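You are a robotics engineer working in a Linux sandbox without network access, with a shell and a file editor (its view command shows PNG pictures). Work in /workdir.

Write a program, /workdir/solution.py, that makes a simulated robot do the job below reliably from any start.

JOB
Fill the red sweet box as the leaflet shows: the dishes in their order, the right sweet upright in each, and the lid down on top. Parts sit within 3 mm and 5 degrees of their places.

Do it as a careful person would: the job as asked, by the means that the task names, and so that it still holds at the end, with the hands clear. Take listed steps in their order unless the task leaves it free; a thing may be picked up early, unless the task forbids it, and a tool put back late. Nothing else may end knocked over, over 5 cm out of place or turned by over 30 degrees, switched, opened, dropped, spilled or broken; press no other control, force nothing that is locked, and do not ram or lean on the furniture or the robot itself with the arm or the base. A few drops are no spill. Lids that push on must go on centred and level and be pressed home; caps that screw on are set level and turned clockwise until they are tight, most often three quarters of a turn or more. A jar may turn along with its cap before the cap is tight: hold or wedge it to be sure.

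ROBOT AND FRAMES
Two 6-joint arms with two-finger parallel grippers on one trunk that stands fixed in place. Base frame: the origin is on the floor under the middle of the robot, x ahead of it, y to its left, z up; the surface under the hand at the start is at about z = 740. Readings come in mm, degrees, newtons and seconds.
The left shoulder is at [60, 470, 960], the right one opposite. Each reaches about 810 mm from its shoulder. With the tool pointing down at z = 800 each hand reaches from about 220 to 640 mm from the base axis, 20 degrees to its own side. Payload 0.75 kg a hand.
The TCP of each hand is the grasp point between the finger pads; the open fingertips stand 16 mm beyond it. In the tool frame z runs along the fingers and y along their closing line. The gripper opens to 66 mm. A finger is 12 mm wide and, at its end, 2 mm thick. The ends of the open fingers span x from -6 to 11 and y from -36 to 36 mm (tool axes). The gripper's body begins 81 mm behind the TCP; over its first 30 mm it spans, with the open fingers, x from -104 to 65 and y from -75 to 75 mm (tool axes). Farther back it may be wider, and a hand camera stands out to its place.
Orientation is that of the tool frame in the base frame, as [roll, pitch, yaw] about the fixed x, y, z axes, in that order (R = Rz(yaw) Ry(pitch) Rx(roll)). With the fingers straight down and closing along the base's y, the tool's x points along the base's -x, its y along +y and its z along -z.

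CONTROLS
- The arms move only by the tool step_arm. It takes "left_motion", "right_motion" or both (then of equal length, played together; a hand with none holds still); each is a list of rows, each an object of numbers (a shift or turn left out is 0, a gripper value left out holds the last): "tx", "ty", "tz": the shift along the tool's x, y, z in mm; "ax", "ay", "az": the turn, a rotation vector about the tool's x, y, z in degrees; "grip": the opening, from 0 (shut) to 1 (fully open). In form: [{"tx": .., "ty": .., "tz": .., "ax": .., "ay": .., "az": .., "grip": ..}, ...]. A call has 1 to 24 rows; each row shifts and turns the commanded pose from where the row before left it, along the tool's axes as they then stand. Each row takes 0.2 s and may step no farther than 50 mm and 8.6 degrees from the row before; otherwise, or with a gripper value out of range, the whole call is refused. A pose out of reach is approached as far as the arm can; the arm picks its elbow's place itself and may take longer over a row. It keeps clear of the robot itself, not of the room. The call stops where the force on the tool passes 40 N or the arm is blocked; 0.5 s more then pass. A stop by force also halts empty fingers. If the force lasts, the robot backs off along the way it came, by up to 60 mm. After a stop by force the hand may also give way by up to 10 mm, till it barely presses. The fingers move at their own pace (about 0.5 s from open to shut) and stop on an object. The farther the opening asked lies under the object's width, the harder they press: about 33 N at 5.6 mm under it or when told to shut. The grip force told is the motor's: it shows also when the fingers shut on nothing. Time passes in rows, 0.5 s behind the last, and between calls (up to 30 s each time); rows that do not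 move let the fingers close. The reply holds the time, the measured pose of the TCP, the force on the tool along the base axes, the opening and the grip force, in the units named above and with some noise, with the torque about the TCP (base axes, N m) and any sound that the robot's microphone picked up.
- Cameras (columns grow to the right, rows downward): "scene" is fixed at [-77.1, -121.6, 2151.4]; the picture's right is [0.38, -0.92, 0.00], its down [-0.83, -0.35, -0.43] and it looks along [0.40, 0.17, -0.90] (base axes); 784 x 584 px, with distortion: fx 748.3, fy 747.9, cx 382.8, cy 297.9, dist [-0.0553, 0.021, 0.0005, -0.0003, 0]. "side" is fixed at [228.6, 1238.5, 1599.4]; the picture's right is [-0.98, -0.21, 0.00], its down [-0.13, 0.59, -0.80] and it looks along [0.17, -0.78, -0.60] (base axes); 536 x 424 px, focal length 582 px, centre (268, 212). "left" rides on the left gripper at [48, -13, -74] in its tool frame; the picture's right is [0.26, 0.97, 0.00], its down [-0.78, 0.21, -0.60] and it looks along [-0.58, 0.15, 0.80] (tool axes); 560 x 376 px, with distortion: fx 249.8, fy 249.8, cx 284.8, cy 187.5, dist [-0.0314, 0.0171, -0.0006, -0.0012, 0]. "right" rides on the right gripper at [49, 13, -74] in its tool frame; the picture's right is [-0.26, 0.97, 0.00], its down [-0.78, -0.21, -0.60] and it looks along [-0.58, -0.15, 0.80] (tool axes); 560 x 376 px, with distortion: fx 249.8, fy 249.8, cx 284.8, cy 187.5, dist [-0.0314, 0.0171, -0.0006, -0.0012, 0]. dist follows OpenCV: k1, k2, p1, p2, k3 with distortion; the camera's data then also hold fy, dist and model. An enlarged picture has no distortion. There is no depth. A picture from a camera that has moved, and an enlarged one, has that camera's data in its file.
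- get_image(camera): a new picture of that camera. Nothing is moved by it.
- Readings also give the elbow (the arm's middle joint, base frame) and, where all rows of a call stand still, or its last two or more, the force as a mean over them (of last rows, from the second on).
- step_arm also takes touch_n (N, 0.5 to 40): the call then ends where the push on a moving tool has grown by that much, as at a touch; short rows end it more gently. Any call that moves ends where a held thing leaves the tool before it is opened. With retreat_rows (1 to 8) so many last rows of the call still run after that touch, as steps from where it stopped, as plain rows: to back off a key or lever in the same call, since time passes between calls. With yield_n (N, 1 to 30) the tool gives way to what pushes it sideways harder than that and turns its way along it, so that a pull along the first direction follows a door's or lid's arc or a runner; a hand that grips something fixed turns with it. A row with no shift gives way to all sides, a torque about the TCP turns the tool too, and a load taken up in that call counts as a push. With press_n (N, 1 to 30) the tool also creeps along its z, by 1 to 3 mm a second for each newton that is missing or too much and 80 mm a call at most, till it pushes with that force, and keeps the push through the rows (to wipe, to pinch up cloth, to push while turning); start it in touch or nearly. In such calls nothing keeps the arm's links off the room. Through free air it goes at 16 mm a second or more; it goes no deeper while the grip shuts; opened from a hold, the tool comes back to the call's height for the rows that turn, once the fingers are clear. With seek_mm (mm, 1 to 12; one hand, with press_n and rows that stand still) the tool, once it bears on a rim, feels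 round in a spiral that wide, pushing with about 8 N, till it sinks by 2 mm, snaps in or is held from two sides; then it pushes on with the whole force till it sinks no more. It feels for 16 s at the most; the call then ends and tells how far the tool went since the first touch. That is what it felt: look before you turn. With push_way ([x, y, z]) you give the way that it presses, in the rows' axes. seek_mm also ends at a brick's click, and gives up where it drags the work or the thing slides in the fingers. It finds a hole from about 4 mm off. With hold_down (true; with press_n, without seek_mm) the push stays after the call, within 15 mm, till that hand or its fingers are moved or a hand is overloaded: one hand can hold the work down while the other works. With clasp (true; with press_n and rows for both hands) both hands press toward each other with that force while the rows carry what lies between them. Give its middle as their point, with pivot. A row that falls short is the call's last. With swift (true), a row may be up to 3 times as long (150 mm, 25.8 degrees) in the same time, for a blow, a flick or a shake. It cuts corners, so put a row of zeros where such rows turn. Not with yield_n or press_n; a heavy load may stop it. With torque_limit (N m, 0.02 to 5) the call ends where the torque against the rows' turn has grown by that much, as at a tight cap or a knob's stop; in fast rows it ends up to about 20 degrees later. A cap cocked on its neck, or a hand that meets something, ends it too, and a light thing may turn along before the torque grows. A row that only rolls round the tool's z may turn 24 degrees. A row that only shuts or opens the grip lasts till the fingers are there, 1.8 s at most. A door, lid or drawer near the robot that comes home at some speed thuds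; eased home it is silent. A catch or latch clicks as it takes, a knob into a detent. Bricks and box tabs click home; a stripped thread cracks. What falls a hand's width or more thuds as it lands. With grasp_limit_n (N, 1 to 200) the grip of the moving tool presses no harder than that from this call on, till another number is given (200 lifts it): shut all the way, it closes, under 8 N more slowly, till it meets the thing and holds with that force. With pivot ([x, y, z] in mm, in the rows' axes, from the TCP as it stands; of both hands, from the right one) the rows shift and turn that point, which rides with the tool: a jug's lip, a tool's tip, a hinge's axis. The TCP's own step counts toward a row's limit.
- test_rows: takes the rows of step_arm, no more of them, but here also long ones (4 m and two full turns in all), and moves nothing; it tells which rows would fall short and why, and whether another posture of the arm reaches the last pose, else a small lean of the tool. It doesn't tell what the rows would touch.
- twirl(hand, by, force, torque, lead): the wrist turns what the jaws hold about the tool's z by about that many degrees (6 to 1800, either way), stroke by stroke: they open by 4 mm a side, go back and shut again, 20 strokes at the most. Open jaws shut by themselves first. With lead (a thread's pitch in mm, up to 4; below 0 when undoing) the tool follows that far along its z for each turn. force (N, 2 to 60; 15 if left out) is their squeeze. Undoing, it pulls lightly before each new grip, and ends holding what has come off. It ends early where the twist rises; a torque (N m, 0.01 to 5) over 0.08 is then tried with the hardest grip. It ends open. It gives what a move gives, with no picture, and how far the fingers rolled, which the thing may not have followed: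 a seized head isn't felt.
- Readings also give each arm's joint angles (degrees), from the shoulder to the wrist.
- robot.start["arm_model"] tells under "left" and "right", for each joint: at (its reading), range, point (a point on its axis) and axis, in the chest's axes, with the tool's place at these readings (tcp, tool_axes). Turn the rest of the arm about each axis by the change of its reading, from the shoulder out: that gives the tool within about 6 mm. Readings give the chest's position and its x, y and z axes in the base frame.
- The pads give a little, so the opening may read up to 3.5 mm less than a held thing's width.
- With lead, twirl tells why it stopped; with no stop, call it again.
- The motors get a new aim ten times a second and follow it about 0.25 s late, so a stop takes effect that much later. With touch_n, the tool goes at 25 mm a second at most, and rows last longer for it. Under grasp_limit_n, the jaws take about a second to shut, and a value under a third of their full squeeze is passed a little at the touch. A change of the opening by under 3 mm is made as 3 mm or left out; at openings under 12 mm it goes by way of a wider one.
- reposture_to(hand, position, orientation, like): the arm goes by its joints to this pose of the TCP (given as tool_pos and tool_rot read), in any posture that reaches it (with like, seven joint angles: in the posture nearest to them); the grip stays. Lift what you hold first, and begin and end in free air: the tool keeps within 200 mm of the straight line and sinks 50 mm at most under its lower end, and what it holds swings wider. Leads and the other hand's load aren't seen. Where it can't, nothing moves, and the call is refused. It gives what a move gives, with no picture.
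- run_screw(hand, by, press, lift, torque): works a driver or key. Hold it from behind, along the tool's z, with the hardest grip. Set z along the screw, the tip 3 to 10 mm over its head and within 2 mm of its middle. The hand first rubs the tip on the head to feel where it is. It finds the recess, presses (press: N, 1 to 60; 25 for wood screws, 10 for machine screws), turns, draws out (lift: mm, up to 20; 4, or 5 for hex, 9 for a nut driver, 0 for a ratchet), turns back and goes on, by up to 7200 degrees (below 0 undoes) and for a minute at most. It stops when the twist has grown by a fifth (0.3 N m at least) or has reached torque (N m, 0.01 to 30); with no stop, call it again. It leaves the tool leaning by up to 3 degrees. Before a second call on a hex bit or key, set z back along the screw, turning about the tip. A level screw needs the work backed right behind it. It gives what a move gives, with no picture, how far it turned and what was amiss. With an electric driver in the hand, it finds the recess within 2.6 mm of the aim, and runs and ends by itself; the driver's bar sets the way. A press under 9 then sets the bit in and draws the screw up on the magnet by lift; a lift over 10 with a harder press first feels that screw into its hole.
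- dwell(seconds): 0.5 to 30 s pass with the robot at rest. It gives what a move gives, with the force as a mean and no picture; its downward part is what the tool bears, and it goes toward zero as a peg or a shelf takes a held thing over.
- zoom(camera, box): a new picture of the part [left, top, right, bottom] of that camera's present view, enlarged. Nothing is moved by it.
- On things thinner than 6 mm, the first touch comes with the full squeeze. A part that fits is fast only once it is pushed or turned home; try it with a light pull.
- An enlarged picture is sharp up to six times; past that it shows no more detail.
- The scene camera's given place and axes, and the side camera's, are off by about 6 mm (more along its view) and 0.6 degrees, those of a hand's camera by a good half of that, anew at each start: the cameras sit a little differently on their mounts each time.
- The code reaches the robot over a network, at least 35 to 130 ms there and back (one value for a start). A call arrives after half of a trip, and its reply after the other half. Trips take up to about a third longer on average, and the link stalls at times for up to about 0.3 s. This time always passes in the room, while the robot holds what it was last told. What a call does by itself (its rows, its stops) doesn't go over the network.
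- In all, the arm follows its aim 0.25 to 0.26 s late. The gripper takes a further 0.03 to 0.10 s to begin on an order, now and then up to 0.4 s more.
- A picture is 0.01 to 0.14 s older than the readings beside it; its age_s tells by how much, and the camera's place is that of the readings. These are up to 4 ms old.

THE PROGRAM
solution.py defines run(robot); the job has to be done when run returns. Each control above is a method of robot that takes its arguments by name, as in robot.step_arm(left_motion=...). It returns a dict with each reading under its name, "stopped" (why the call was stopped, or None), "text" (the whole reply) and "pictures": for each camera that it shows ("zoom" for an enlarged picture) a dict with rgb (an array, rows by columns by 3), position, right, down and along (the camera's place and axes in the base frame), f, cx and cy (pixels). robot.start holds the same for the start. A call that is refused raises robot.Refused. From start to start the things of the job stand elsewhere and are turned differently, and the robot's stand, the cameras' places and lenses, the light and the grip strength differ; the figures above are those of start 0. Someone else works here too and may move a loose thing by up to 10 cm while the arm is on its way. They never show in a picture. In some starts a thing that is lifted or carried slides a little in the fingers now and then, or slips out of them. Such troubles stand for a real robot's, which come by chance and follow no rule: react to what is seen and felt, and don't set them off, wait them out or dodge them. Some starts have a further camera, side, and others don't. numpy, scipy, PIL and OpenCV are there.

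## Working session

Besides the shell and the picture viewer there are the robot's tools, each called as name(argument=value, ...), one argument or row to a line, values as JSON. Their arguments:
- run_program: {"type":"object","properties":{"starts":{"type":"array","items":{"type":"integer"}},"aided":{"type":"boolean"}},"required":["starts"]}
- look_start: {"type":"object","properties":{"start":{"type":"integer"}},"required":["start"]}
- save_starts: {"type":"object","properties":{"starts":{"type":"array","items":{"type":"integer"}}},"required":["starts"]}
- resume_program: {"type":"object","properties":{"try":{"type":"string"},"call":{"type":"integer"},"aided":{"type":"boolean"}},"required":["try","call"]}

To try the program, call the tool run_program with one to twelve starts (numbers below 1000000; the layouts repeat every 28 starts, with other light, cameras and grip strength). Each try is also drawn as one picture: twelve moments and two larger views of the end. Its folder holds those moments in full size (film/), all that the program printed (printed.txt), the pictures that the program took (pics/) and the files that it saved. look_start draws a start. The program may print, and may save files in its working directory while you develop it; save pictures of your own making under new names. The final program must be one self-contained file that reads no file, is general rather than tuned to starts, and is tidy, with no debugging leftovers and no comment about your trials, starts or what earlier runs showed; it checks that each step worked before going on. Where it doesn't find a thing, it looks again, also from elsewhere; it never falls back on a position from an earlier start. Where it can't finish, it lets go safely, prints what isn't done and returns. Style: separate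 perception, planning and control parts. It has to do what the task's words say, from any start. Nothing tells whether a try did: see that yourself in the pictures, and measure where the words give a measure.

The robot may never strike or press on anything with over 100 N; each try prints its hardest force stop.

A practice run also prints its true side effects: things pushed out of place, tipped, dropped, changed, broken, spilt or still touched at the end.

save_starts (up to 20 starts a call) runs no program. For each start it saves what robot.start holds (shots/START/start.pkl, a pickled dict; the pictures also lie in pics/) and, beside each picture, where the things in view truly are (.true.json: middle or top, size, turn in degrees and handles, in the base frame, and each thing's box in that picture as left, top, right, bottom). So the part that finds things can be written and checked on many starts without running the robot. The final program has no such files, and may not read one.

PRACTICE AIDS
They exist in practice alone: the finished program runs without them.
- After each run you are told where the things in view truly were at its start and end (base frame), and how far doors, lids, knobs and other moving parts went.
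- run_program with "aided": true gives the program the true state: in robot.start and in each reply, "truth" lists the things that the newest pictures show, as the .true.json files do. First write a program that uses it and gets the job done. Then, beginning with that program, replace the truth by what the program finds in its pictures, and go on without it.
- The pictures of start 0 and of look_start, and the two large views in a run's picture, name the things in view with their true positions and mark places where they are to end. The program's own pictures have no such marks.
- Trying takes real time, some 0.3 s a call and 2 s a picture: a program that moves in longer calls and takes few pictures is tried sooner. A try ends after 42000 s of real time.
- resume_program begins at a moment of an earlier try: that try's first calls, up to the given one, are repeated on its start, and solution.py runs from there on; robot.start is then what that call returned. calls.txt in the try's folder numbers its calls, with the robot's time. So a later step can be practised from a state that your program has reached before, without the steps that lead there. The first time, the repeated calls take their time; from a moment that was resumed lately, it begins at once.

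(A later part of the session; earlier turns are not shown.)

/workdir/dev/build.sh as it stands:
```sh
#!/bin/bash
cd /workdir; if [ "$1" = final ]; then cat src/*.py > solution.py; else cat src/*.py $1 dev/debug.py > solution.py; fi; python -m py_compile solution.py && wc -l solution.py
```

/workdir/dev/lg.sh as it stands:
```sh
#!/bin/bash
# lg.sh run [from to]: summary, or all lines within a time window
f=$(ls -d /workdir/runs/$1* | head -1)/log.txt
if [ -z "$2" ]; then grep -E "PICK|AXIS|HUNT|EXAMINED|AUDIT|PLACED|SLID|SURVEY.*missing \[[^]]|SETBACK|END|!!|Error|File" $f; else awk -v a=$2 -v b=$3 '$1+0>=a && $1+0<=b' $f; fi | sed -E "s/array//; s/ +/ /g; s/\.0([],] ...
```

```bash
cd /workdir && for s in 10 13 15 16 17 18; do echo == $s; dev/lg.sh 017_start$s | grep -E "SETBACK|END|!!|HUNT|missing" | head -20; dev/lg.sh 017_start$s | grep -c PICK; done
```

```text
== 10
 202.5 c150 HUNT p072 pink False TRUE [439, 428, 753] 0 -83.0
 208.1 c153 HUNT p074 pink False TRUE [439, 428, 753] 0 -83.0
 426.0 c316 HUNT p136 mooncake False TRUE [489, 157, 758] 0 -169.0
 431.9 c319 HUNT p138 mooncake False TRUE [489, 157, 758] 0 -169.0
 463.4 c342 HUNT p147 mooncake False TRUE [490, 156, 758] 0 -169.0
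 469.4 c345 HUNT p149 mooncake False TRUE [490, 156, 758] 0 -169.0
 557.9 c407 HUNT p177 taro False TRUE [522, 210, 758] 0 101.0
 563.9 c410 HUNT p179 taro False TRUE [522, 210, 758] 0 101.0
 576.4 c416 HUNT p183 tea False TRUE [338, 212, 749] 0 -35.0
 591.5 c428 SETBACK tea is not where it was
 607.3 c450 HUNT p210 tea False TRUE [377, 295, 749] 0 -35.0
 612.9 c453 HUNT p212 tea False TRUE [377, 295, 749] 0 -35.0
 662.5 c498 HUNT p228 tea False TRUE [553, 157, 758] 0 -50.0
 718.5 c535 HUNT p245 mooncake False TRUE [492, 156, 758] 0 -169.0
 724.1 c538 HUNT p247 mooncake False TRUE [492, 156, 758] 0 -169.0
 945.8 c695 HUNT p316 almond False TRUE [513, -234, 748] 0 38.0
 951.5 c698 HUNT p318 almond False TRUE [513, -234, 748] 0 38.0
 957.0 c701 HUNT p320 almond False TRUE [513, -234, 748] 0 38.0
1004.4 c731 HUNT p328 almond False TRUE [458, 102, 757] 0 23.0
1010.6 c734 HUNT p330 almond False TRUE [458, 102, 757] 0 23.0
22
== 13
 221.7 c172 SETBACK pink is not where it was
 290.9 c233 SETBACK pink is not where it was
 296.7 c252 SURVEY p145 missing [pink]
 314.0 c254 HUNT p146 pink [523.5, 121.7, 744.6], 7, -87 TRUE [528, 124, 758] 0 -87.0
 446.5 c353 HUNT p192 mooncake False TRUE [361, -273, 755] 0 107.0
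 452.3 c356 HUNT p194 mooncake False TRUE [361, -273, 755] 0 107.0
 513.5 c401 HUNT p210 mooncake False TRUE [467, 120, 758] 0 164.0
 519.4 c404 HUNT p212 mooncake False TRUE [467, 120, 758] 0 164.0
 537.0 c414 HUNT p218 taro False TRUE [435, -448, 749] 0 49.0
 542.6 c417 HUNT p220 taro False TRUE [435, -448, 749] 0 49.0
 548.5 c420 HUNT p222 taro False TRUE [435, -448, 749] 0 49.0
 610.4 c466 HUNT p238 taro False TRUE [495, 176, 758] 0 127.0
 616.7 c469 HUNT p240 taro False TRUE [495, 176, 758] 0 127.0
 631.4 c478 HUNT p246 tea False TRUE [303, -120, 752] 13 -47.0
 637.6 c481 HUNT p248 tea False TRUE [303, -120, 752] 13 -47.0
 643.7 c484 HUNT p250 tea False TRUE [303, -120, 752] 13 -47.0
 684.4 c512 HUNT p258 tea False TRUE [530, 123, 758] 0 -29.0
 690.1 c515 HUNT p260 tea False TRUE [530, 123, 758] 0 -29.0
 727.7 c546 HUNT p271 tea False TRUE [530, 124, 758] 0 -23.0
 734.0 c549 HUNT p273 tea False TRUE [530, 124, 758] 0 -23.0
20
== 15
 116.3 c86 SETBACK green is not where it was
 475.3 c335 HUNT p156 mooncake False TRUE [337, -548, 749] 0 -172.0
 554.4 c390 HUNT p178 mooncake False TRUE [439, 126, 758] 0 -68.0
 560.6 c393 HUNT p180 mooncake False TRUE [439, 126, 758] 0 -68.0
 577.6 c402 HUNT p186 taro False TRUE [251, -229, 749] 0 -100.0
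 584.1 c405 HUNT p188 taro False TRUE [251, -229, 749] 0 -100.0
 651.4 c451 HUNT p206 taro False TRUE [477, 174, 758] 0 -122.0
 670.9 c463 HUNT p214 tea False TRUE [287, -42, 753] 15 147.0
 677.0 c466 HUNT p216 tea False TRUE [287, -42, 753] 15 147.0
 715.0 c492 HUNT p226 tea False TRUE [501, 118, 758] 0 -168.0
1067.0 c746 HUNT p341 almond False TRUE [331, -307, 753] 16 -82.0
1072.8 c749 HUNT p343 almond False TRUE [331, -307, 753] 16 -82.0
1078.6 c752 HUNT p345 almond False TRUE [331, -307, 753] 16 -82.0
1123.7 c781 HUNT p355 almond False TRUE [402, 74, 757] 0 -13.0
1130.1 c784 HUNT p357 almond False TRUE [402, 74, 757] 0 -13.0
1188.0 c824 END real 1097 cpu 235
25
== 16
 118.9 c85 HUNT p049 green False TRUE [605, 262, 753] 0 -98.0
 127.7 c91 HUNT p053 green False TRUE [605, 262, 753] 0 -98.0
 134.1 c94 HUNT p055 green False TRUE [605, 262, 753] 0 -98.0
 362.4 c250 SETBACK purple is not where it was
 368.2 c269 SURVEY p137 missing [purple]
 384.6 c271 HUNT p138 purple [554.4, -29.6, 746.2], 1, -148 TRUE [557, -31, 758] 0 -148.0
 499.9 c351 HUNT p171 mooncake False TRUE [376, -413, 754] 17 -21.0
 505.5 c354 HUNT p173 mooncake False TRUE [376, -413, 754] 17 -21.0
 578.5 c402 HUNT p189 mooncake False TRUE [470, 160, 758] 0 93.0
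 584.5 c405 HUNT p191 mooncake False TRUE [470, 160, 758] 0 93.0
 590.3 c408 HUNT p193 mooncake False TRUE [470, 160, 758] 0 93.0
 598.7 c414 HUNT p197 taro False TRUE [359, -185, 755] 0 49.0
 604.8 c417 HUNT p199 taro False TRUE [359, -185, 755] 0 49.0
 611.1 c420 HUNT p201 taro False TRUE [359, -185, 755] 0 49.0
 678.5 c467 HUNT p219 taro False TRUE [498, 214, 758] 0 27.0
 694.0 c476 HUNT p225 tea False TRUE [377, -57, 755] 0 -170.0
 699.3 c479 HUNT p227 tea False TRUE [377, -57, 755] 0 -170.0
 704.9 c482 HUNT p229 tea False TRUE [377, -57, 755] 0 -170.0
 741.6 c506 HUNT p239 tea False TRUE [531, 160, 758] 0 -103.0
 748.1 c509 HUNT p241 tea False TRUE [531, 160, 758] 0 -103.0
23
== 17
 493.4 c343 HUNT p143 mooncake False TRUE [308, -281, 755] 0 -51.0
 565.4 c397 HUNT p163 mooncake False TRUE [487, 196, 758] 0 48.0
 570.9 c400 HUNT p165 mooncake False TRUE [487, 196, 758] 0 48.0
 599.7 c423 HUNT p174 mooncake False TRUE [489, 196, 758] 0 48.0
 622.0 c436 HUNT p182 taro False TRUE [428, -542, 749] 0 -23.0
 628.0 c439 HUNT p184 taro False TRUE [428, -542, 749] 0 -23.0
 695.2 c491 HUNT p202 taro False TRUE [535, 239, 758] 0 80.0
 710.3 c500 HUNT p208 tea False TRUE [272, -376, 753] 16 -7.0
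 716.2 c503 HUNT p210 tea False TRUE [272, -376, 753] 16 -7.0
 721.9 c506 HUNT p212 tea False TRUE [272, -376, 753] 16 -7.0
 782.5 c549 HUNT p228 tea False TRUE [550, 178, 758] 0 -31.0
 788.5 c552 HUNT p230 tea False TRUE [550, 178, 758] 0 -31.0
 957.1 c675 HUNT p286 peach False TRUE [270, -113, 754] 0 -85.0
1054.2 c748 HUNT p315 almond False TRUE [256, -497, 748] 0 68.0
1059.5 c751 HUNT p317 almond False TRUE [256, -497, 748] 0 68.0
1064.8 c754 HUNT p319 almond False TRUE [256, -497, 748] 0 68.0
1128.8 c803 HUNT p339 almond False TRUE [445, 153, 757] 0 164.0
1134.9 c806 HUNT p341 almond False TRUE [445, 153, 757] 0 164.0
1217.2 c869 END real 1120 cpu 213
26
== 18
 86.7 c59 SETBACK box is not where it was
 484.1 c356 HUNT p162 mooncake False TRUE [450, 142, 758] 0 -2.0
 509.2 c371 HUNT p172 taro False TRUE [320, -90, 754] 21 162.0
 515.3 c374 HUNT p174 taro False TRUE [320, -90, 754] 21 162.0
 616.1 c443 HUNT p202 tea False TRUE [509, 160, 758] 0 -48.0
 640.5 c458 HUNT p212 sesame False TRUE [320, -166, 753] 0 72.0
 646.3 c461 HUNT p214 sesame False TRUE [320, -166, 753] 0 72.0
 789.5 c564 HUNT p260 peach False TRUE [406, -156, 757] 17 43.0
 873.2 c620 HUNT p286 almond False TRUE [382, -374, 754] 0 -125.0
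 879.0 c623 HUNT p288 almond False TRUE [382, -374, 754] 0 -125.0
 884.9 c626 HUNT p290 almond [ 377.5, -375.5, 744.6], 5, 0 TRUE [382, -374, 754] 0 -125.0
 890.0 c629 HUNT p292 almond False TRUE [382, -374, 754] 0 -125.0
 895.3 c632 HUNT p294 almond [ 380.4, -379. , 744.9], 5, 0 TRUE [382, -374, 754] 0 -125.0
 900.8 c635 HUNT p296 almond False TRUE [382, -374, 754] 0 -125.0
 953.8 c671 HUNT p307 almond False TRUE [437, 80, 757] 0 -146.0
1014.2 c711 END real 912 cpu 142
19
```

```bash
cd /workdir && sed -i 's/PICK|AXIS|HUNT|EXAMINED/PICK|AXIS|HUNT [^ ]+ [a-z]+ [^F]|EXAMINED/' dev/lg.sh && dev/build.sh && df -h /workdir | tail -1 && du -sh runs && nproc && free -g | head -2
```

```text
2439 solution.py
/dev/vda        252G   11G   71G  14% /
9.0G	runs
2
               total        used        free      shared  buff/cache   available
Mem:               3           0           3           0           0           3
```

run_program(
  starts=[0,3,5,6,7,11],
  aided=true,
)

```text
start 0: the program ran to its end; ended at 1014 s after 696 calls; force stops 0; side effects: none; picture: runs/018_start0/film.png
truly, at the start (base frame, mm): lacquer sweet box middle [552.0, 136.0, 748.0], turned -84.0 degrees; white centre dish middle [386.0, 155.0, 753.0], turned -59.0 degrees; pink fan dish middle [475.0, 516.0, 753.0], turned -106.0 degrees; yellow fan dish middle [383.0, 319.0, 753.0], turned 118.0 degrees; green fan dish middle [557.0, 375.0, 753.0], turned -84.0 degrees; blue fan dish middle [372.0, 483.0, 753.0], turned -75.0 degrees; orange fan dish middle [477.0, 367.0, 753.0], turned -88.0 degrees; purple fan dish middle [669.0, 501.0, 753.0], turned 17.0 degrees; small mooncake middle [657.0, -70.0, 749.0], turned 71.0 degrees; green tea cake middle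 [292.0, 331.0, 749.0], turned -47.0 degrees; taro cake middle [379.0, -366.0, 755.0], turned 97.0 degrees; red foil sweet middle [329.0, 72.0, 754.0], turned -114.0 degrees; sesame ball middle [417.0, -18.0, 753.0], turned -68.0 degrees; almond cake middle [504.0, -55.0, 748.0], turned -47.0 degrees; peach bun middle [332.0, -96.0, 757.0], turned 156.0 degrees; sweet box lid middle [599.0, -239.0, 770.0], turned 10.0 degrees
truly, at the end (base frame, mm): lacquer sweet box middle [488.0, 191.0, 748.0], turned -84.0 degrees; white centre dish middle [488.0, 192.0, 758.0], turned -23.0 degrees; pink fan dish middle [550.0, 199.0, 758.0], turned -84.0 degrees; yellow fan dish middle [513.0, 249.0, 758.0], turned -24.0 degrees; green fan dish middle [451.0, 241.0, 758.0], turned 36.0 degrees; blue fan dish middle [426.0, 184.0, 758.0], turned 96.0 degrees; orange fan dish middle [463.0, 134.0, 758.0], turned 156.0 degrees; purple fan dish middle [525.0, 142.0, 758.0], turned -144.0 degrees; small mooncake middle [487.0, 192.0, 758.0], turned 90.0 degrees; green tea cake middle [549.0, 199.0, 758.0], turned -80.0 degrees; taro cake middle [513.0, 249.0, 758.0], turned 144.0 degrees; red foil sweet middle [451.0, 241.0, 759.0], turned -97.0 degrees; sesame ball middle [426.0, 184.0, 762.0], turned -46.0 degrees; almond cake middle [463.0, 134.0, 757.0], turned 51.0 degrees; peach bun middle [526.0, 141.0, 763.0], turned 172.0 degrees; sweet box lid middle [489.0, 191.0, 779.0], turned 96.0 degrees
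The box is filled and shut.

start 3: the program ran to its end; ended at 1048 s after 749 calls; force stops 0; side effects: none; picture: runs/018_start3/film.png
truly, at the start (base frame, mm): lacquer sweet box middle [576.0, 109.0, 748.0], turned -86.0 degrees; white centre dish middle [379.0, 190.0, 753.0], turned -90.0 degrees; pink fan dish middle [513.0, 470.0, 753.0], turned -93.0 degrees; yellow fan dish middle [430.0, 285.0, 753.0], turned -177.0 degrees; green fan dish middle [720.0, 347.0, 753.0], turned -34.0 degrees; blue fan dish middle [399.0, 382.0, 753.0], turned 91.0 degrees; orange fan dish middle [585.0, 311.0, 753.0], turned -93.0 degrees; purple fan dish middle [630.0, 535.0, 753.0], turned 120.0 degrees; small mooncake middle [432.0, -25.0, 755.0], turned 64.0 degrees; green tea cake middle [354.0, -10.0, 749.0], turned -82.0 degrees; taro cake middle [401.0, -354.0, 752.0], turned 36.0 degrees; red foil sweet middle [398.0, 60.0, 756.0], turned -178.0 degrees; sesame ball middle [427.0, -270.0, 759.0], turned -157.0 degrees; almond cake middle [476.0, -390.0, 748.0], turned 12.0 degrees; peach bun middle [363.0, -64.0, 757.0], turned 100.0 degrees; sweet box lid middle [612.0, -232.0, 770.0], turned -90.0 degrees
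truly, at the end (base frame, mm): lacquer sweet box middle [515.0, 237.0, 748.0], turned -88.0 degrees; white centre dish middle [515.0, 236.0, 758.0], turned -27.0 degrees; pink fan dish middle [578.0, 238.0, 758.0], turned -88.0 degrees; yellow fan dish middle [544.0, 291.0, 758.0], turned -28.0 degrees; green fan dish middle [482.0, 290.0, 758.0], turned 32.0 degrees; blue fan dish middle [454.0, 234.0, 758.0], turned 92.0 degrees; orange fan dish middle [487.0, 180.0, 758.0], turned 152.0 degrees; purple fan dish middle [548.0, 183.0, 758.0], turned -148.0 degrees; small mooncake middle [515.0, 236.0, 758.0], turned 50.0 degrees; green tea cake middle [578.0, 239.0, 758.0], turned -72.0 degrees; taro cake middle [544.0, 292.0, 758.0], turned 110.0 degrees; red foil sweet middle [482.0, 289.0, 759.0], turned -144.0 degrees; sesame ball middle [454.0, 234.0, 762.0], turned -79.0 degrees; almond cake middle [487.0, 181.0, 757.0], turned 59.0 degrees; peach bun middle [549.0, 184.0, 763.0], turned 171.0 degrees; sweet box lid middle [515.0, 236.0, 779.0], turned -28.0 degrees
The box is filled and shut.

start 5: the program ran to its end; ended at 939 s after 681 calls; force stops 0; side effects: none; picture: runs/018_start5/film.png
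truly, at the start (base frame, mm): lacquer sweet box middle [502.0, 217.0, 748.0], turned -79.0 degrees; white centre dish middle [319.0, 270.0, 753.0], turned -72.0 degrees; pink fan dish middle [418.0, 531.0, 753.0], turned -70.0 degrees; yellow fan dish middle [348.0, 385.0, 753.0], turned -88.0 degrees; green fan dish middle [582.0, 498.0, 753.0], turned -4.0 degrees; blue fan dish middle [281.0, 538.0, 753.0], turned 58.0 degrees; orange fan dish middle [477.0, 408.0, 753.0], turned -97.0 degrees; purple fan dish middle [466.0, 695.0, 753.0], turned -64.0 degrees; small mooncake middle [576.0, 67.0, 749.0], turned 44.0 degrees; green tea cake middle [344.0, 95.0, 755.0], turned -162.0 degrees; taro cake middle [549.0, -311.0, 749.0], turned 23.0 degrees; red foil sweet middle [352.0, 170.0, 756.0], turned 16.0 degrees; sesame ball middle [349.0, -156.0, 753.0], turned -71.0 degrees; almond cake middle [358.0, -31.0, 754.0], turned 168.0 degrees; peach bun middle [344.0, 40.0, 760.0], turned -174.0 degrees; sweet box lid middle [538.0, -100.0, 770.0], turned -78.0 degrees
truly, at the end (base frame, mm): lacquer sweet box middle [502.0, 217.0, 748.0], turned -79.0 degrees; white centre dish middle [502.0, 217.0, 758.0], turned -79.0 degrees; pink fan dish middle [563.0, 229.0, 758.0], turned -79.0 degrees; yellow fan dish middle [522.0, 276.0, 758.0], turned -19.0 degrees; green fan dish middle [461.0, 264.0, 758.0], turned 41.0 degrees; blue fan dish middle [441.0, 205.0, 758.0], turned 101.0 degrees; orange fan dish middle [481.0, 158.0, 758.0], turned 161.0 degrees; purple fan dish middle [542.0, 171.0, 758.0], turned -139.0 degrees; small mooncake middle [502.0, 216.0, 758.0], turned 31.0 degrees; green tea cake middle [563.0, 230.0, 758.0], turned -128.0 degrees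; taro cake middle [523.0, 276.0, 758.0], turned 63.0 degrees; red foil sweet middle [461.0, 264.0, 759.0], turned 34.0 degrees; sesame ball middle [442.0, 205.0, 762.0], turned -9.0 degrees; almond cake middle [482.0, 158.0, 757.0], turned -130.0 degrees; peach bun middle [543.0, 169.0, 763.0], turned -140.0 degrees; sweet box lid middle [503.0, 216.0, 779.0], turned -19.0 degrees
The box is filled and shut.

start 6: the program ran to its end; ended at 1077 s after 738 calls; force stops 0; side effects: none; picture: runs/018_start6/film.png
truly, at the start (base frame, mm): lacquer sweet box middle [542.0, 13.0, 748.0], turned -104.0 degrees; white centre dish middle [398.0, 138.0, 753.0], turned -100.0 degrees; pink fan dish middle [554.0, 378.0, 753.0], turned -110.0 degrees; yellow fan dish middle [456.0, 243.0, 753.0], turned -97.0 degrees; green fan dish middle [684.0, 274.0, 753.0], turned -32.0 degrees; blue fan dish middle [402.0, 382.0, 753.0], turned -95.0 degrees; orange fan dish middle [546.0, 235.0, 753.0], turned -95.0 degrees; purple fan dish middle [727.0, 385.0, 753.0], turned -105.0 degrees; small mooncake middle [329.0, -332.0, 755.0], turned -44.0 degrees; green tea cake middle [395.0, -15.0, 752.0], turned -11.0 degrees; taro cake middle [410.0, -396.0, 749.0], turned -49.0 degrees; red foil sweet middle [361.0, 68.0, 756.0], turned 9.0 degrees; sesame ball middle [346.0, -104.0, 759.0], turned -19.0 degrees; almond cake middle [268.0, -208.0, 748.0], turned 51.0 degrees; peach bun middle [297.0, -61.0, 754.0], turned 81.0 degrees; sweet box lid middle [502.0, -249.0, 770.0], turned -96.0 degrees
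truly, at the end (base frame, mm): lacquer sweet box middle [516.0, 249.0, 748.0], turned -106.0 degrees; white centre dish middle [515.0, 248.0, 758.0], turned -165.0 degrees; pink fan dish middle [576.0, 230.0, 758.0], turned -106.0 degrees; yellow fan dish middle [560.0, 291.0, 758.0], turned -46.0 degrees; green fan dish middle [499.0, 309.0, 758.0], turned 14.0 degrees; blue fan dish middle [456.0, 265.0, 758.0], turned 74.0 degrees; orange fan dish middle [472.0, 204.0, 758.0], turned 134.0 degrees; purple fan dish middle [531.0, 189.0, 758.0], turned -166.0 degrees; small mooncake middle [515.0, 248.0, 758.0], turned -45.0 degrees; green tea cake middle [576.0, 230.0, 758.0], turned 10.0 degrees; taro cake middle [560.0, 292.0, 758.0], turned 64.0 degrees; red foil sweet middle [500.0, 308.0, 759.0], turned 46.0 degrees; sesame ball middle [456.0, 265.0, 762.0], turned 18.0 degrees; almond cake middle [472.0, 204.0, 757.0], turned 109.0 degrees; peach bun middle [532.0, 188.0, 763.0], turned 117.0 degrees; sweet box lid middle [516.0, 248.0, 779.0], turned -46.0 degrees
The box is filled and shut.

start 7: the program ran to its end; ended at 2725 s after 1962 calls; force stops 1, the hardest at 43 N; side effects: sb peach sweet on the floor; picture: runs/018_start7/film.png
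truly, at the start (base frame, mm): lacquer sweet box middle [567.0, 136.0, 748.0], turned -85.0 degrees; white centre dish middle [397.0, 194.0, 753.0], turned -85.0 degrees; pink fan dish middle [480.0, 561.0, 753.0], turned -104.0 degrees; yellow fan dish middle [360.0, 299.0, 753.0], turned -83.0 degrees; green fan dish middle [606.0, 407.0, 753.0], turned 157.0 degrees; blue fan dish middle [355.0, 465.0, 753.0], turned -70.0 degrees; orange fan dish middle [469.0, 329.0, 753.0], turned -80.0 degrees; purple fan dish middle [676.0, 533.0, 753.0], turned 3.0 degrees; small mooncake middle [456.0, -177.0, 753.0], turned 101.0 degrees; green tea cake middle [441.0, -51.0, 753.0], turned -70.0 degrees; taro cake middle [634.0, -370.0, 749.0], turned 123.0 degrees; red foil sweet middle [353.0, 116.0, 754.0], turned 51.0 degrees; sesame ball middle [405.0, -378.0, 753.0], turned -53.0 degrees; almond cake middle [396.0, -247.0, 754.0], turned -41.0 degrees; peach bun middle [330.0, 12.0, 754.0], turned -146.0 degrees; sweet box lid middle [594.0, -162.0, 770.0], turned -84.0 degrees
truly, at the end (base frame, mm): lacquer sweet box middle [462.0, 219.0, 748.0], turned -81.0 degrees; white centre dish middle [462.0, 218.0, 758.0], turned -21.0 degrees; pink fan dish middle [522.0, 229.0, 758.0], turned -81.0 degrees; yellow fan dish middle [485.0, 277.0, 758.0], turned -21.0 degrees; green fan dish middle [423.0, 267.0, 758.0], turned 39.0 degrees; blue fan dish middle [401.0, 209.0, 758.0], turned 99.0 degrees; orange fan dish middle [440.0, 161.0, 758.0], turned 159.0 degrees; purple fan dish middle [357.0, 294.0, 766.0], turned -75.0 degrees; small mooncake middle [462.0, 218.0, 758.0], turned -172.0 degrees; green tea cake middle [523.0, 229.0, 758.0], turned -14.0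 degrees; taro cake middle [484.0, 277.0, 758.0], turned 165.0 degrees; red foil sweet middle [424.0, 266.0, 759.0], turned 131.0 degrees; sesame ball middle [401.0, 208.0, 762.0], turned 31.0 degrees; almond cake middle [395.0, -249.0, 754.0], turned -40.0 degrees; peach bun middle [519.0, 151.0, 14.0], turned 7.0 degrees; sweet box lid middle [594.0, -162.0, 770.0], turned -84.0 degrees
Not in place: purple, peach, almond, lid

start 11: the program ran to its end; ended at 1106 s after 794 calls; force stops 0; side effects: none; picture: runs/018_start11/film.png
truly, at the start (base frame, mm): lacquer sweet box middle [514.0, -8.0, 748.0], turned -108.0 degrees; white centre dish middle [365.0, 135.0, 753.0], turned -106.0 degrees; pink fan dish middle [548.0, 357.0, 753.0], turned -102.0 degrees; yellow fan dish middle [408.0, 233.0, 753.0], turned -92.0 degrees; green fan dish middle [709.0, 312.0, 753.0], turned -106.0 degrees; blue fan dish middle [442.0, 373.0, 753.0], turned -119.0 degrees; orange fan dish middle [539.0, 220.0, 753.0], turned -99.0 degrees; purple fan dish middle [698.0, 441.0, 753.0], turned 67.0 degrees; small mooncake middle [249.0, -213.0, 753.0], turned -105.0 degrees; green tea cake middle [318.0, -259.0, 753.0], turned 96.0 degrees; taro cake middle [342.0, -148.0, 753.0], turned -52.0 degrees; red foil sweet middle [364.0, 55.0, 756.0], turned 60.0 degrees; sesame ball middle [301.0, -46.0, 759.0], turned 145.0 degrees; almond cake middle [255.0, -137.0, 748.0], turned -27.0 degrees; peach bun middle [329.0, 230.0, 754.0], turned -49.0 degrees; sweet box lid middle [469.0, -282.0, 770.0], turned -107.0 degrees
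truly, at the end (base frame, mm): lacquer sweet box middle [525.0, 218.0, 748.0], turned -110.0 degrees; white centre dish middle [525.0, 217.0, 758.0], turned -110.0 degrees; pink fan dish middle [584.0, 195.0, 758.0], turned -110.0 degrees; yellow fan dish middle [572.0, 257.0, 758.0], turned -50.0 degrees; green fan dish middle [513.0, 279.0, 758.0], turned 10.0 degrees; blue fan dish middle [466.0, 239.0, 758.0], turned 70.0 degrees; orange fan dish middle [478.0, 176.0, 758.0], turned 130.0 degrees; purple fan dish middle [535.0, 157.0, 758.0], turned -170.0 degrees; small mooncake middle [524.0, 217.0, 758.0], turned -136.0 degrees; green tea cake middle [583.0, 196.0, 758.0], turned 166.0 degrees; taro cake middle [573.0, 257.0, 758.0], turned 6.0 degrees; red foil sweet middle [512.0, 279.0, 759.0], turned 122.0 degrees; sesame ball middle [466.0, 238.0, 762.0], turned 172.0 degrees; almond cake middle [478.0, 176.0, 757.0], turned -32.0 degrees; peach bun middle [536.0, 156.0, 763.0], turned -61.0 degrees; sweet box lid middle [526.0, 218.0, 779.0], turned -50.0 degrees
The box is filled and shut.
```

```bash
cd /workdir && dev/lg.sh 018_start7 | cut -c1-170 | head -120
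```

```text
 80.2 c57 PICK white left tilt 12 cost 0.9 to box at [393.2 192.7 740. ] lean 0 TRUE [397, 194, 753] 0
 85.0 c60 SETBACK white has moved
 89.5 c64 PICK white left tilt 12 cost 0.9 to box at [367.5 207.8 739.7] lean 0 TRUE [371, 209, 753] 0
 113.6 c84 PLACED white [-0.2, 0.8, -0.5, 0.1, 0.1], TRUE r=1.0 a=-5.0 foot=[745, 771] tilt=0 yaw=0
 120.3 c89 PICK green left tilt 0 cost 0.8 to box at [601.7 406.1 740. ] lean 0 TRUE [606, 407, 753] 0
 150.9 c114 PLACED green [ 0.5, -0.1, 0.3, 0.5, -0.2], TRUE r=61.9 a=-0.5 foot=[745, 771] tilt=0 yaw=0
 155.0 c118 PICK yellow left tilt -12 cost 1.9 to box at [355.6 297.1 740. ] lean 0 TRUE [360, 299, 753] 0
 182.2 c143 PLACED yellow [ 0.8, -0.4, -0.4, 0.4, 0.2], TRUE r=61.3 a=-1.1 foot=[745, 771] tilt=0 yaw=0
 186.6 c147 PICK pink left tilt 28 cost 3.6 to box at [475.1 560.2 740. ] lean 0 TRUE [480, 561, 753] 0
 227.7 c173 PLACED pink [-0.5, 0.9, -0.2, 0.8, 0.2], TRUE r=62.3 a=0.5 foot=[745, 771] tilt=0 yaw=0
 232.5 c177 PICK purple left tilt 34 cost 5.2 to box at [671.8 532.8 740. ] lean 0 TRUE [676, 533, 753] 0
 268.2 c198 PLACED purple [-0. , 0.2, 0. , 0.6, 0.4], TRUE r=62.4 a=0.2 foot=[745, 771] tilt=0 yaw=0
 274.7 c203 PICK orange left tilt 12 cost 1.3 to box at [463.9 328. 739.9] lean 0 TRUE [469, 329, 753] 0
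 303.8 c227 PLACED orange [-0.2, 0. , -0.2, 0.5, 0.1], TRUE r=61.7 a=0.1 foot=[745, 771] tilt=0 yaw=0
 307.8 c231 SLIDE box left [-60.2 86. 0. ] [563.4 135.5 740. ] 35.0
 332.0 c244 SLID [501.8 218.6 740.1] 34.6
 332.0 c244 PICK blue left tilt 0 cost 1.2 to box at [350.6 464.7 740. ] lean 0 TRUE [355, 465, 753] 0
 365.9 c267 PLACED blue [ 1.2, 0.6, 0.1, 0.1, -0.1], TRUE r=63.1 a=-0.4 foot=[745, 771] tilt=0 yaw=0
 385.2 c280 AXIS mooncake rest 36.4 up 36.4 toppled 30.1 best 12 -> 13 TRUE 13
 385.2 c280 PICK mooncake right tilt 20 cost 6.5 to [380. 54.] at [ 451.8 -177.5 753. ] lean 13 TRUE [456, -177, 753] 13
 414.2 c299 PLACED mooncake [ 0.7 -1.3 0. 1.6 -1.8 -0. ]
 419.2 c303 PICK mooncake left tilt 0 cost 1.9 to box at [380.5 52.7 755.4] lean 3 TRUE [385, 54, 755] 0
 459.4 c331 AXIS mooncake rest 29.8 up 29.9 toppled 30.2 best 180 -> 0 TRUE 0
 459.4 c331 PLACED mooncake [-1.3, -0.3, -0.1, 0.1, -0. ], TRUE r=1.4 a=-19.0 foot=[749, 768] tilt=0 yaw=12
 459.4 c331 PICK mooncake left tilt 0 cost 6.3 to box at [500.9 217. 758.2] lean 0 TRUE [505, 218, 758] 0
 491.4 c357 AXIS mooncake rest 37.2 up 37.2 toppled 27.2 best 1 -> 0 TRUE 0
 491.4 c357 PLACED mooncake [-1.2, 0.9, -0.2, 0. , -0. ], TRUE r=1.0 a=-4.0 foot=[749, 768] tilt=0 yaw=7
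 514.3 c370 AXIS taro rest 40.2 up 40.2 toppled 29.7 best 0 -> 0 TRUE 0
 514.3 c370 PICK taro right tilt 10 cost 6.1 to [392. 0.] at [ 630.8 -371.5 749. ] lean 0 TRUE [634, -370, 749] 0
 541.2 c389 PLACED taro [ 1.9 -0.6 0. -0.1 1.6 -0. ]
 545.5 c392 PICK taro left tilt 20 cost 1.7 to box at [393.8 -0.5 755. ] lean 1 TRUE [398, 0, 755] 0
 584.0 c420 AXIS taro rest 39.2 up 40.0 toppled 29.6 best 0 -> 0 TRUE 0
 584.0 c420 PLACED taro [ 1.2, -1.7, -0.2, 0. , -0. ], TRUE r=62.2 a=-1.8 foot=[749, 767] tilt=0 yaw=12
 584.0 c420 PICK taro left tilt 20 cost 2.6 to box at [530.9 274.1 757.7] lean 0 TRUE [535, 274, 758] 0
 624.5 c450 AXIS taro rest 42.3 up 45.6 toppled 30.0 best 0 -> 0 TRUE 0
 624.5 c450 PLACED taro [-0.6, 0.1, -0.2, 0. , 0. ], TRUE r=62.2 a=0.3 foot=[749, 767] tilt=0 yaw=6
 645.4 c462 AXIS tea rest 41.8 up 41.8 toppled 28.6 best 12 -> 16 TRUE 15
 645.4 c462 PICK tea left tilt 28 cost 5.2 to box at [436.7 -52.2 752.8] lean 16 TRUE [441, -51, 753] 15
 699.7 c505 !! left hand out of reach, approached as far as the arm can: row 1 row 1: the arm cant take that pose from this posture; short by 0.0 mm and 5.0 degrees
 699.7 c505 SETBACK the left arm fell short
 708.1 c526 SURVEY p235 missing [blue]
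 723.2 c543 SURVEY p251 missing [blue]
 739.4 c545 HUNT p252 blue [393.5, 211.2, 744.6], 1, 99 TRUE [399, 211, 758] 0 99.0
 749.9 c552 EXAMINED blue [393.8 210.6 745.3] 1 99 TRUE [399, 211, 758] 0 99.0
 763.2 c561 AXIS tea rest 37.0 up 38.2 toppled 24.4 best 0 -> 0 TRUE 0
 775.0 c570 EXAMINED white [455.4 218.5 745. ] 0 39 TRUE [460, 219, 758] 0 -21.0
 785.2 c579 EXAMINED green [417.5 268.6 745.4] 1 39 TRUE [422, 269, 758] 0 39.0
 795.3 c588 EXAMINED yellow [479. 277.7 745.4] 0 -21 TRUE [484, 278, 758] 0 -21.0
 805.7 c597 EXAMINED pink [517.7 228.5 745.2] 0 -81 TRUE [522, 229, 758] 0 -81.0
 816.1 c606 EXAMINED purple [496.4 170.2 745.1] 0 -141 TRUE [500, 171, 758] 0 -141.0
 826.8 c615 EXAMINED orange [434.4 160.7 745.4] 0 159 TRUE [439, 161, 758] 0 159.0
 841.8 c624 AXIS mooncake rest 29.4 up 29.4 toppled 29.7 best 180 -> 0 TRUE 0
 841.8 c624 PICK mooncake left tilt 10 cost 6.8 to box at [452.2 218. 758.2] lean 0 TRUE [456, 219, 758] 0
 888.6 c656 AXIS mooncake rest 32.1 up 33.8 toppled 28.3 best 0 -> 0 TRUE 0
 888.6 c656 PLACED mooncake [-0.1, -0.8, -0.1, 0.2, 0. ], TRUE r=1.0 a=21.0 foot=[749, 768] tilt=0 yaw=29
 900.8 c665 AXIS taro rest 39.5 up 40.7 toppled 29.9 best 0 -> 0 TRUE 0
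 900.8 c665 PICK tea left tilt 10 cost 9.5 to box at [508.1 231.3 757.2] lean 2 TRUE [512, 232, 758] 0
 961.5 c713 AXIS tea rest 38.1 up 38.1 toppled 28.1 best 2 -> 0 TRUE 0
 961.5 c713 PLACED tea [ 0.6, 0.3, -0.3, 0.2, 0. ], TRUE r=62.0 a=1.2 foot=[749, 767] tilt=0 yaw=7
 980.4 c726 AXIS sesame rest 643.8 up 643.9 toppled 639.4 best 13 -> 0 TRUE 0
 980.4 c726 PICK sesame right tilt 10 cost 6.8 to [392. 0.] at [ 401.6 -379.7 751.3] lean 0 TRUE [405, -378, 753] 0
1003.8 c743 PLACED sesame [ 1.8 -0.1 -0. 0. 0. 0. ]
1008.0 c747 PICK sesame left tilt 10 cost 2.4 to box at [393.7 -0. 757.2] lean 0 TRUE [398, 1, 759] 0
1068.6 c802 AXIS sesame rest 610.0 up 611.0 toppled 604.9 best 16 -> 0 TRUE 0
1068.6 c802 PLACED sesame [-0. , -1.3, 0.1, 0.2, 0. ], TRUE r=61.8 a=0.3 foot=[749, 775] tilt=0 yaw=-8
1088.0 c815 AXIS foil rest 775.2 up 775.2 toppled 775.3 best 159 -> 20 TRUE 20
1088.0 c815 PICK foil left tilt 0 cost 2.6 to box at [342.9 112.9 752.9] lean 20 TRUE [347, 114, 754] 20
1164.1 c881 AXIS foil rest 615.6 up 619.1 toppled 628.8 best 51 -> 0 TRUE 0
1164.1 c881 PLACED foil [-1.4, -1.9, 0. , 0.2, -0. ], TRUE r=60.3 a=1.3 foot=[749, 769] tilt=0 yaw=-28
1164.1 c881 PICK foil left tilt 10 cost 7.9 to box at [417.8 264.9 757.7] lean 0 TRUE [422, 265, 759] 0
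1206.8 c916 AXIS foil rest 616.1 up 620.3 toppled 629.6 best 129 -> 0 TRUE 0
1206.8 c916 PLACED foil [-1.5, -5.7, 0. , 0.2, -0. ], TRUE r=56.1 a=0.9 foot=[749, 769] tilt=0 yaw=-29
1206.8 c916 PICK foil left tilt 10 cost 10.4 to box at [420.4 261.6 757.7] lean 0 TRUE [425, 262, 759] 0
1222.8 c924 !! stopped in row 3 left hand: the force on the tool passed its limit at 43 N the readings are from after the stop; the commanded pose is now the measured one
1222.8 c924 SETBACK the left arm stopped in row 3 left hand: the force on the tool passed its limit at 43 N the readings are from after the stop; the commanded pose is no
1227.8 c929 PICK foil left tilt 0 cost 10.8 to box at [420.5 261.4 758. ] lean 0 TRUE [425, 262, 759] 0
1267.3 c958 AXIS foil rest 619.5 up 624.2 toppled 634.0 best 129 -> 0 TRUE 0
1267.3 c958 PLACED foil [ 0.3, -1.1, 0. , 0.2, -0. ], TRUE r=59.8 a=-0.8 foot=[749, 769] tilt=0 yaw=-28
1286.0 c971 AXIS peach rest 1089.0 up 1089.0 toppled 961.9 best 0 -> 0 TRUE 0
1286.0 c971 PICK peach left tilt 0 cost 3.1 to box at [325.5 11.2 750.5] lean 0 TRUE [330, 12, 754] 0
1329.2 c1006 AXIS peach rest 1105.5 up 1105.5 toppled 969.2 best 0 -> 0 TRUE 0
1329.2 c1006 PLACED peach [-0.2, 1.7, -0.2, 0.2, 0. ], TRUE r=61.2 a=-0.6 foot=[749, 777] tilt=0 yaw=26
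1329.2 c1006 PICK peach left tilt 10 cost 10.4 to box at [495.4 171.1 759.2] lean 0 TRUE [499, 171, 763] 0
1344.0 c1015 SETBACK the fingers do not get round peach
1349.4 c1020 PICK purple left tilt -12 cost 4.8 to box at [504.6 170. 747.9] lean 6 TRUE [98, 209, 982] 10
1371.7 c1023 SETBACK purple is not where it was
1376.7 c1043 SURVEY p464 missing [purple]
1394.5 c1045 HUNT p465 purple [460.8, 155. , 750.2], 19, -160 TRUE [510, 165, 937] 3 80.0
1422.4 c1060 HUNT p475 purple [426.1, 122.9, 749.4], 5, -144 TRUE [466, 155, 911] 5 96.0
1422.4 c1061 SETBACK purple is not where it was
1429.9 c1078 SURVEY p492 missing [purple]
1500.3 c1115 SETBACK purple is nowhere to be seen
1506.3 c1135 SURVEY p529 missing [purple]
1542.3 c1144 HUNT p533 purple [203.3, 703.6, 762.9], 19, 141 TRUE [227, 666, 937] 5 20.0
1552.6 c1150 HUNT p537 purple [248.7, 658.2, 758.8], 10, -169 TRUE [210, 701, 919] 5 -169.0
1552.6 c1151 SETBACK purple is not where it was
1563.1 c1169 SURVEY p554 missing [purple]
1638.9 c1208 SETBACK purple is not where it was
1645.8 c1228 SURVEY p595 missing [purple]
1665.3 c1231 HUNT p596 purple [202.2, 702.2, 773.5], 54, -175 TRUE [256, 653, 938] 5 158.0
1670.3 c1234 HUNT p598 purple [150.4, 696.2, 766.2], 20, -169 TRUE [187, 679, 928] 10 74.0
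1688.7 c1247 SETBACK purple is not where it was
1698.9 c1265 SURVEY p623 missing [purple]
1767.3 c1302 SETBACK purple is nowhere to be seen
1773.2 c1322 SURVEY p660 missing [purple]
1806.3 c1331 HUNT p664 purple [293.7, 654.4, 784.8], 62, -176 TRUE [223, 655, 933] 6 17.0
1816.1 c1338 SETBACK purple is not where it was
1825.5 c1356 SURVEY p685 missing [purple]
1891.4 c1393 SETBACK purple is nowhere to be seen
1897.2 c1413 SURVEY p722 missing [purple]
1939.0 c1426 HUNT p728 purple [175.6, 678.2, 768.9], 68, -144 TRUE [246, 656, 934] 7 177.0
1939.0 c1427 SETBACK purple is not where it was
1948.8 c1445 SURVEY p745 missing [purple]
1996.5 c1467 !! heard: thud, thud
2017.4 c1482 SETBACK purple is nowhere to be seen
2057.4 c1513 HUNT p789 purple [354.8, 291.4, 739.7], 8, -70 TRUE [357, 294, 766] 33 -75.0
2068.8 c1520 SETBACK purple is not where it was
2076.6 c1540 SURVEY p813 missing [purple]
2121.6 c1553 SETBACK purple is not where it was
2131.3 c1571 SURVEY p835 missing [purple]
```

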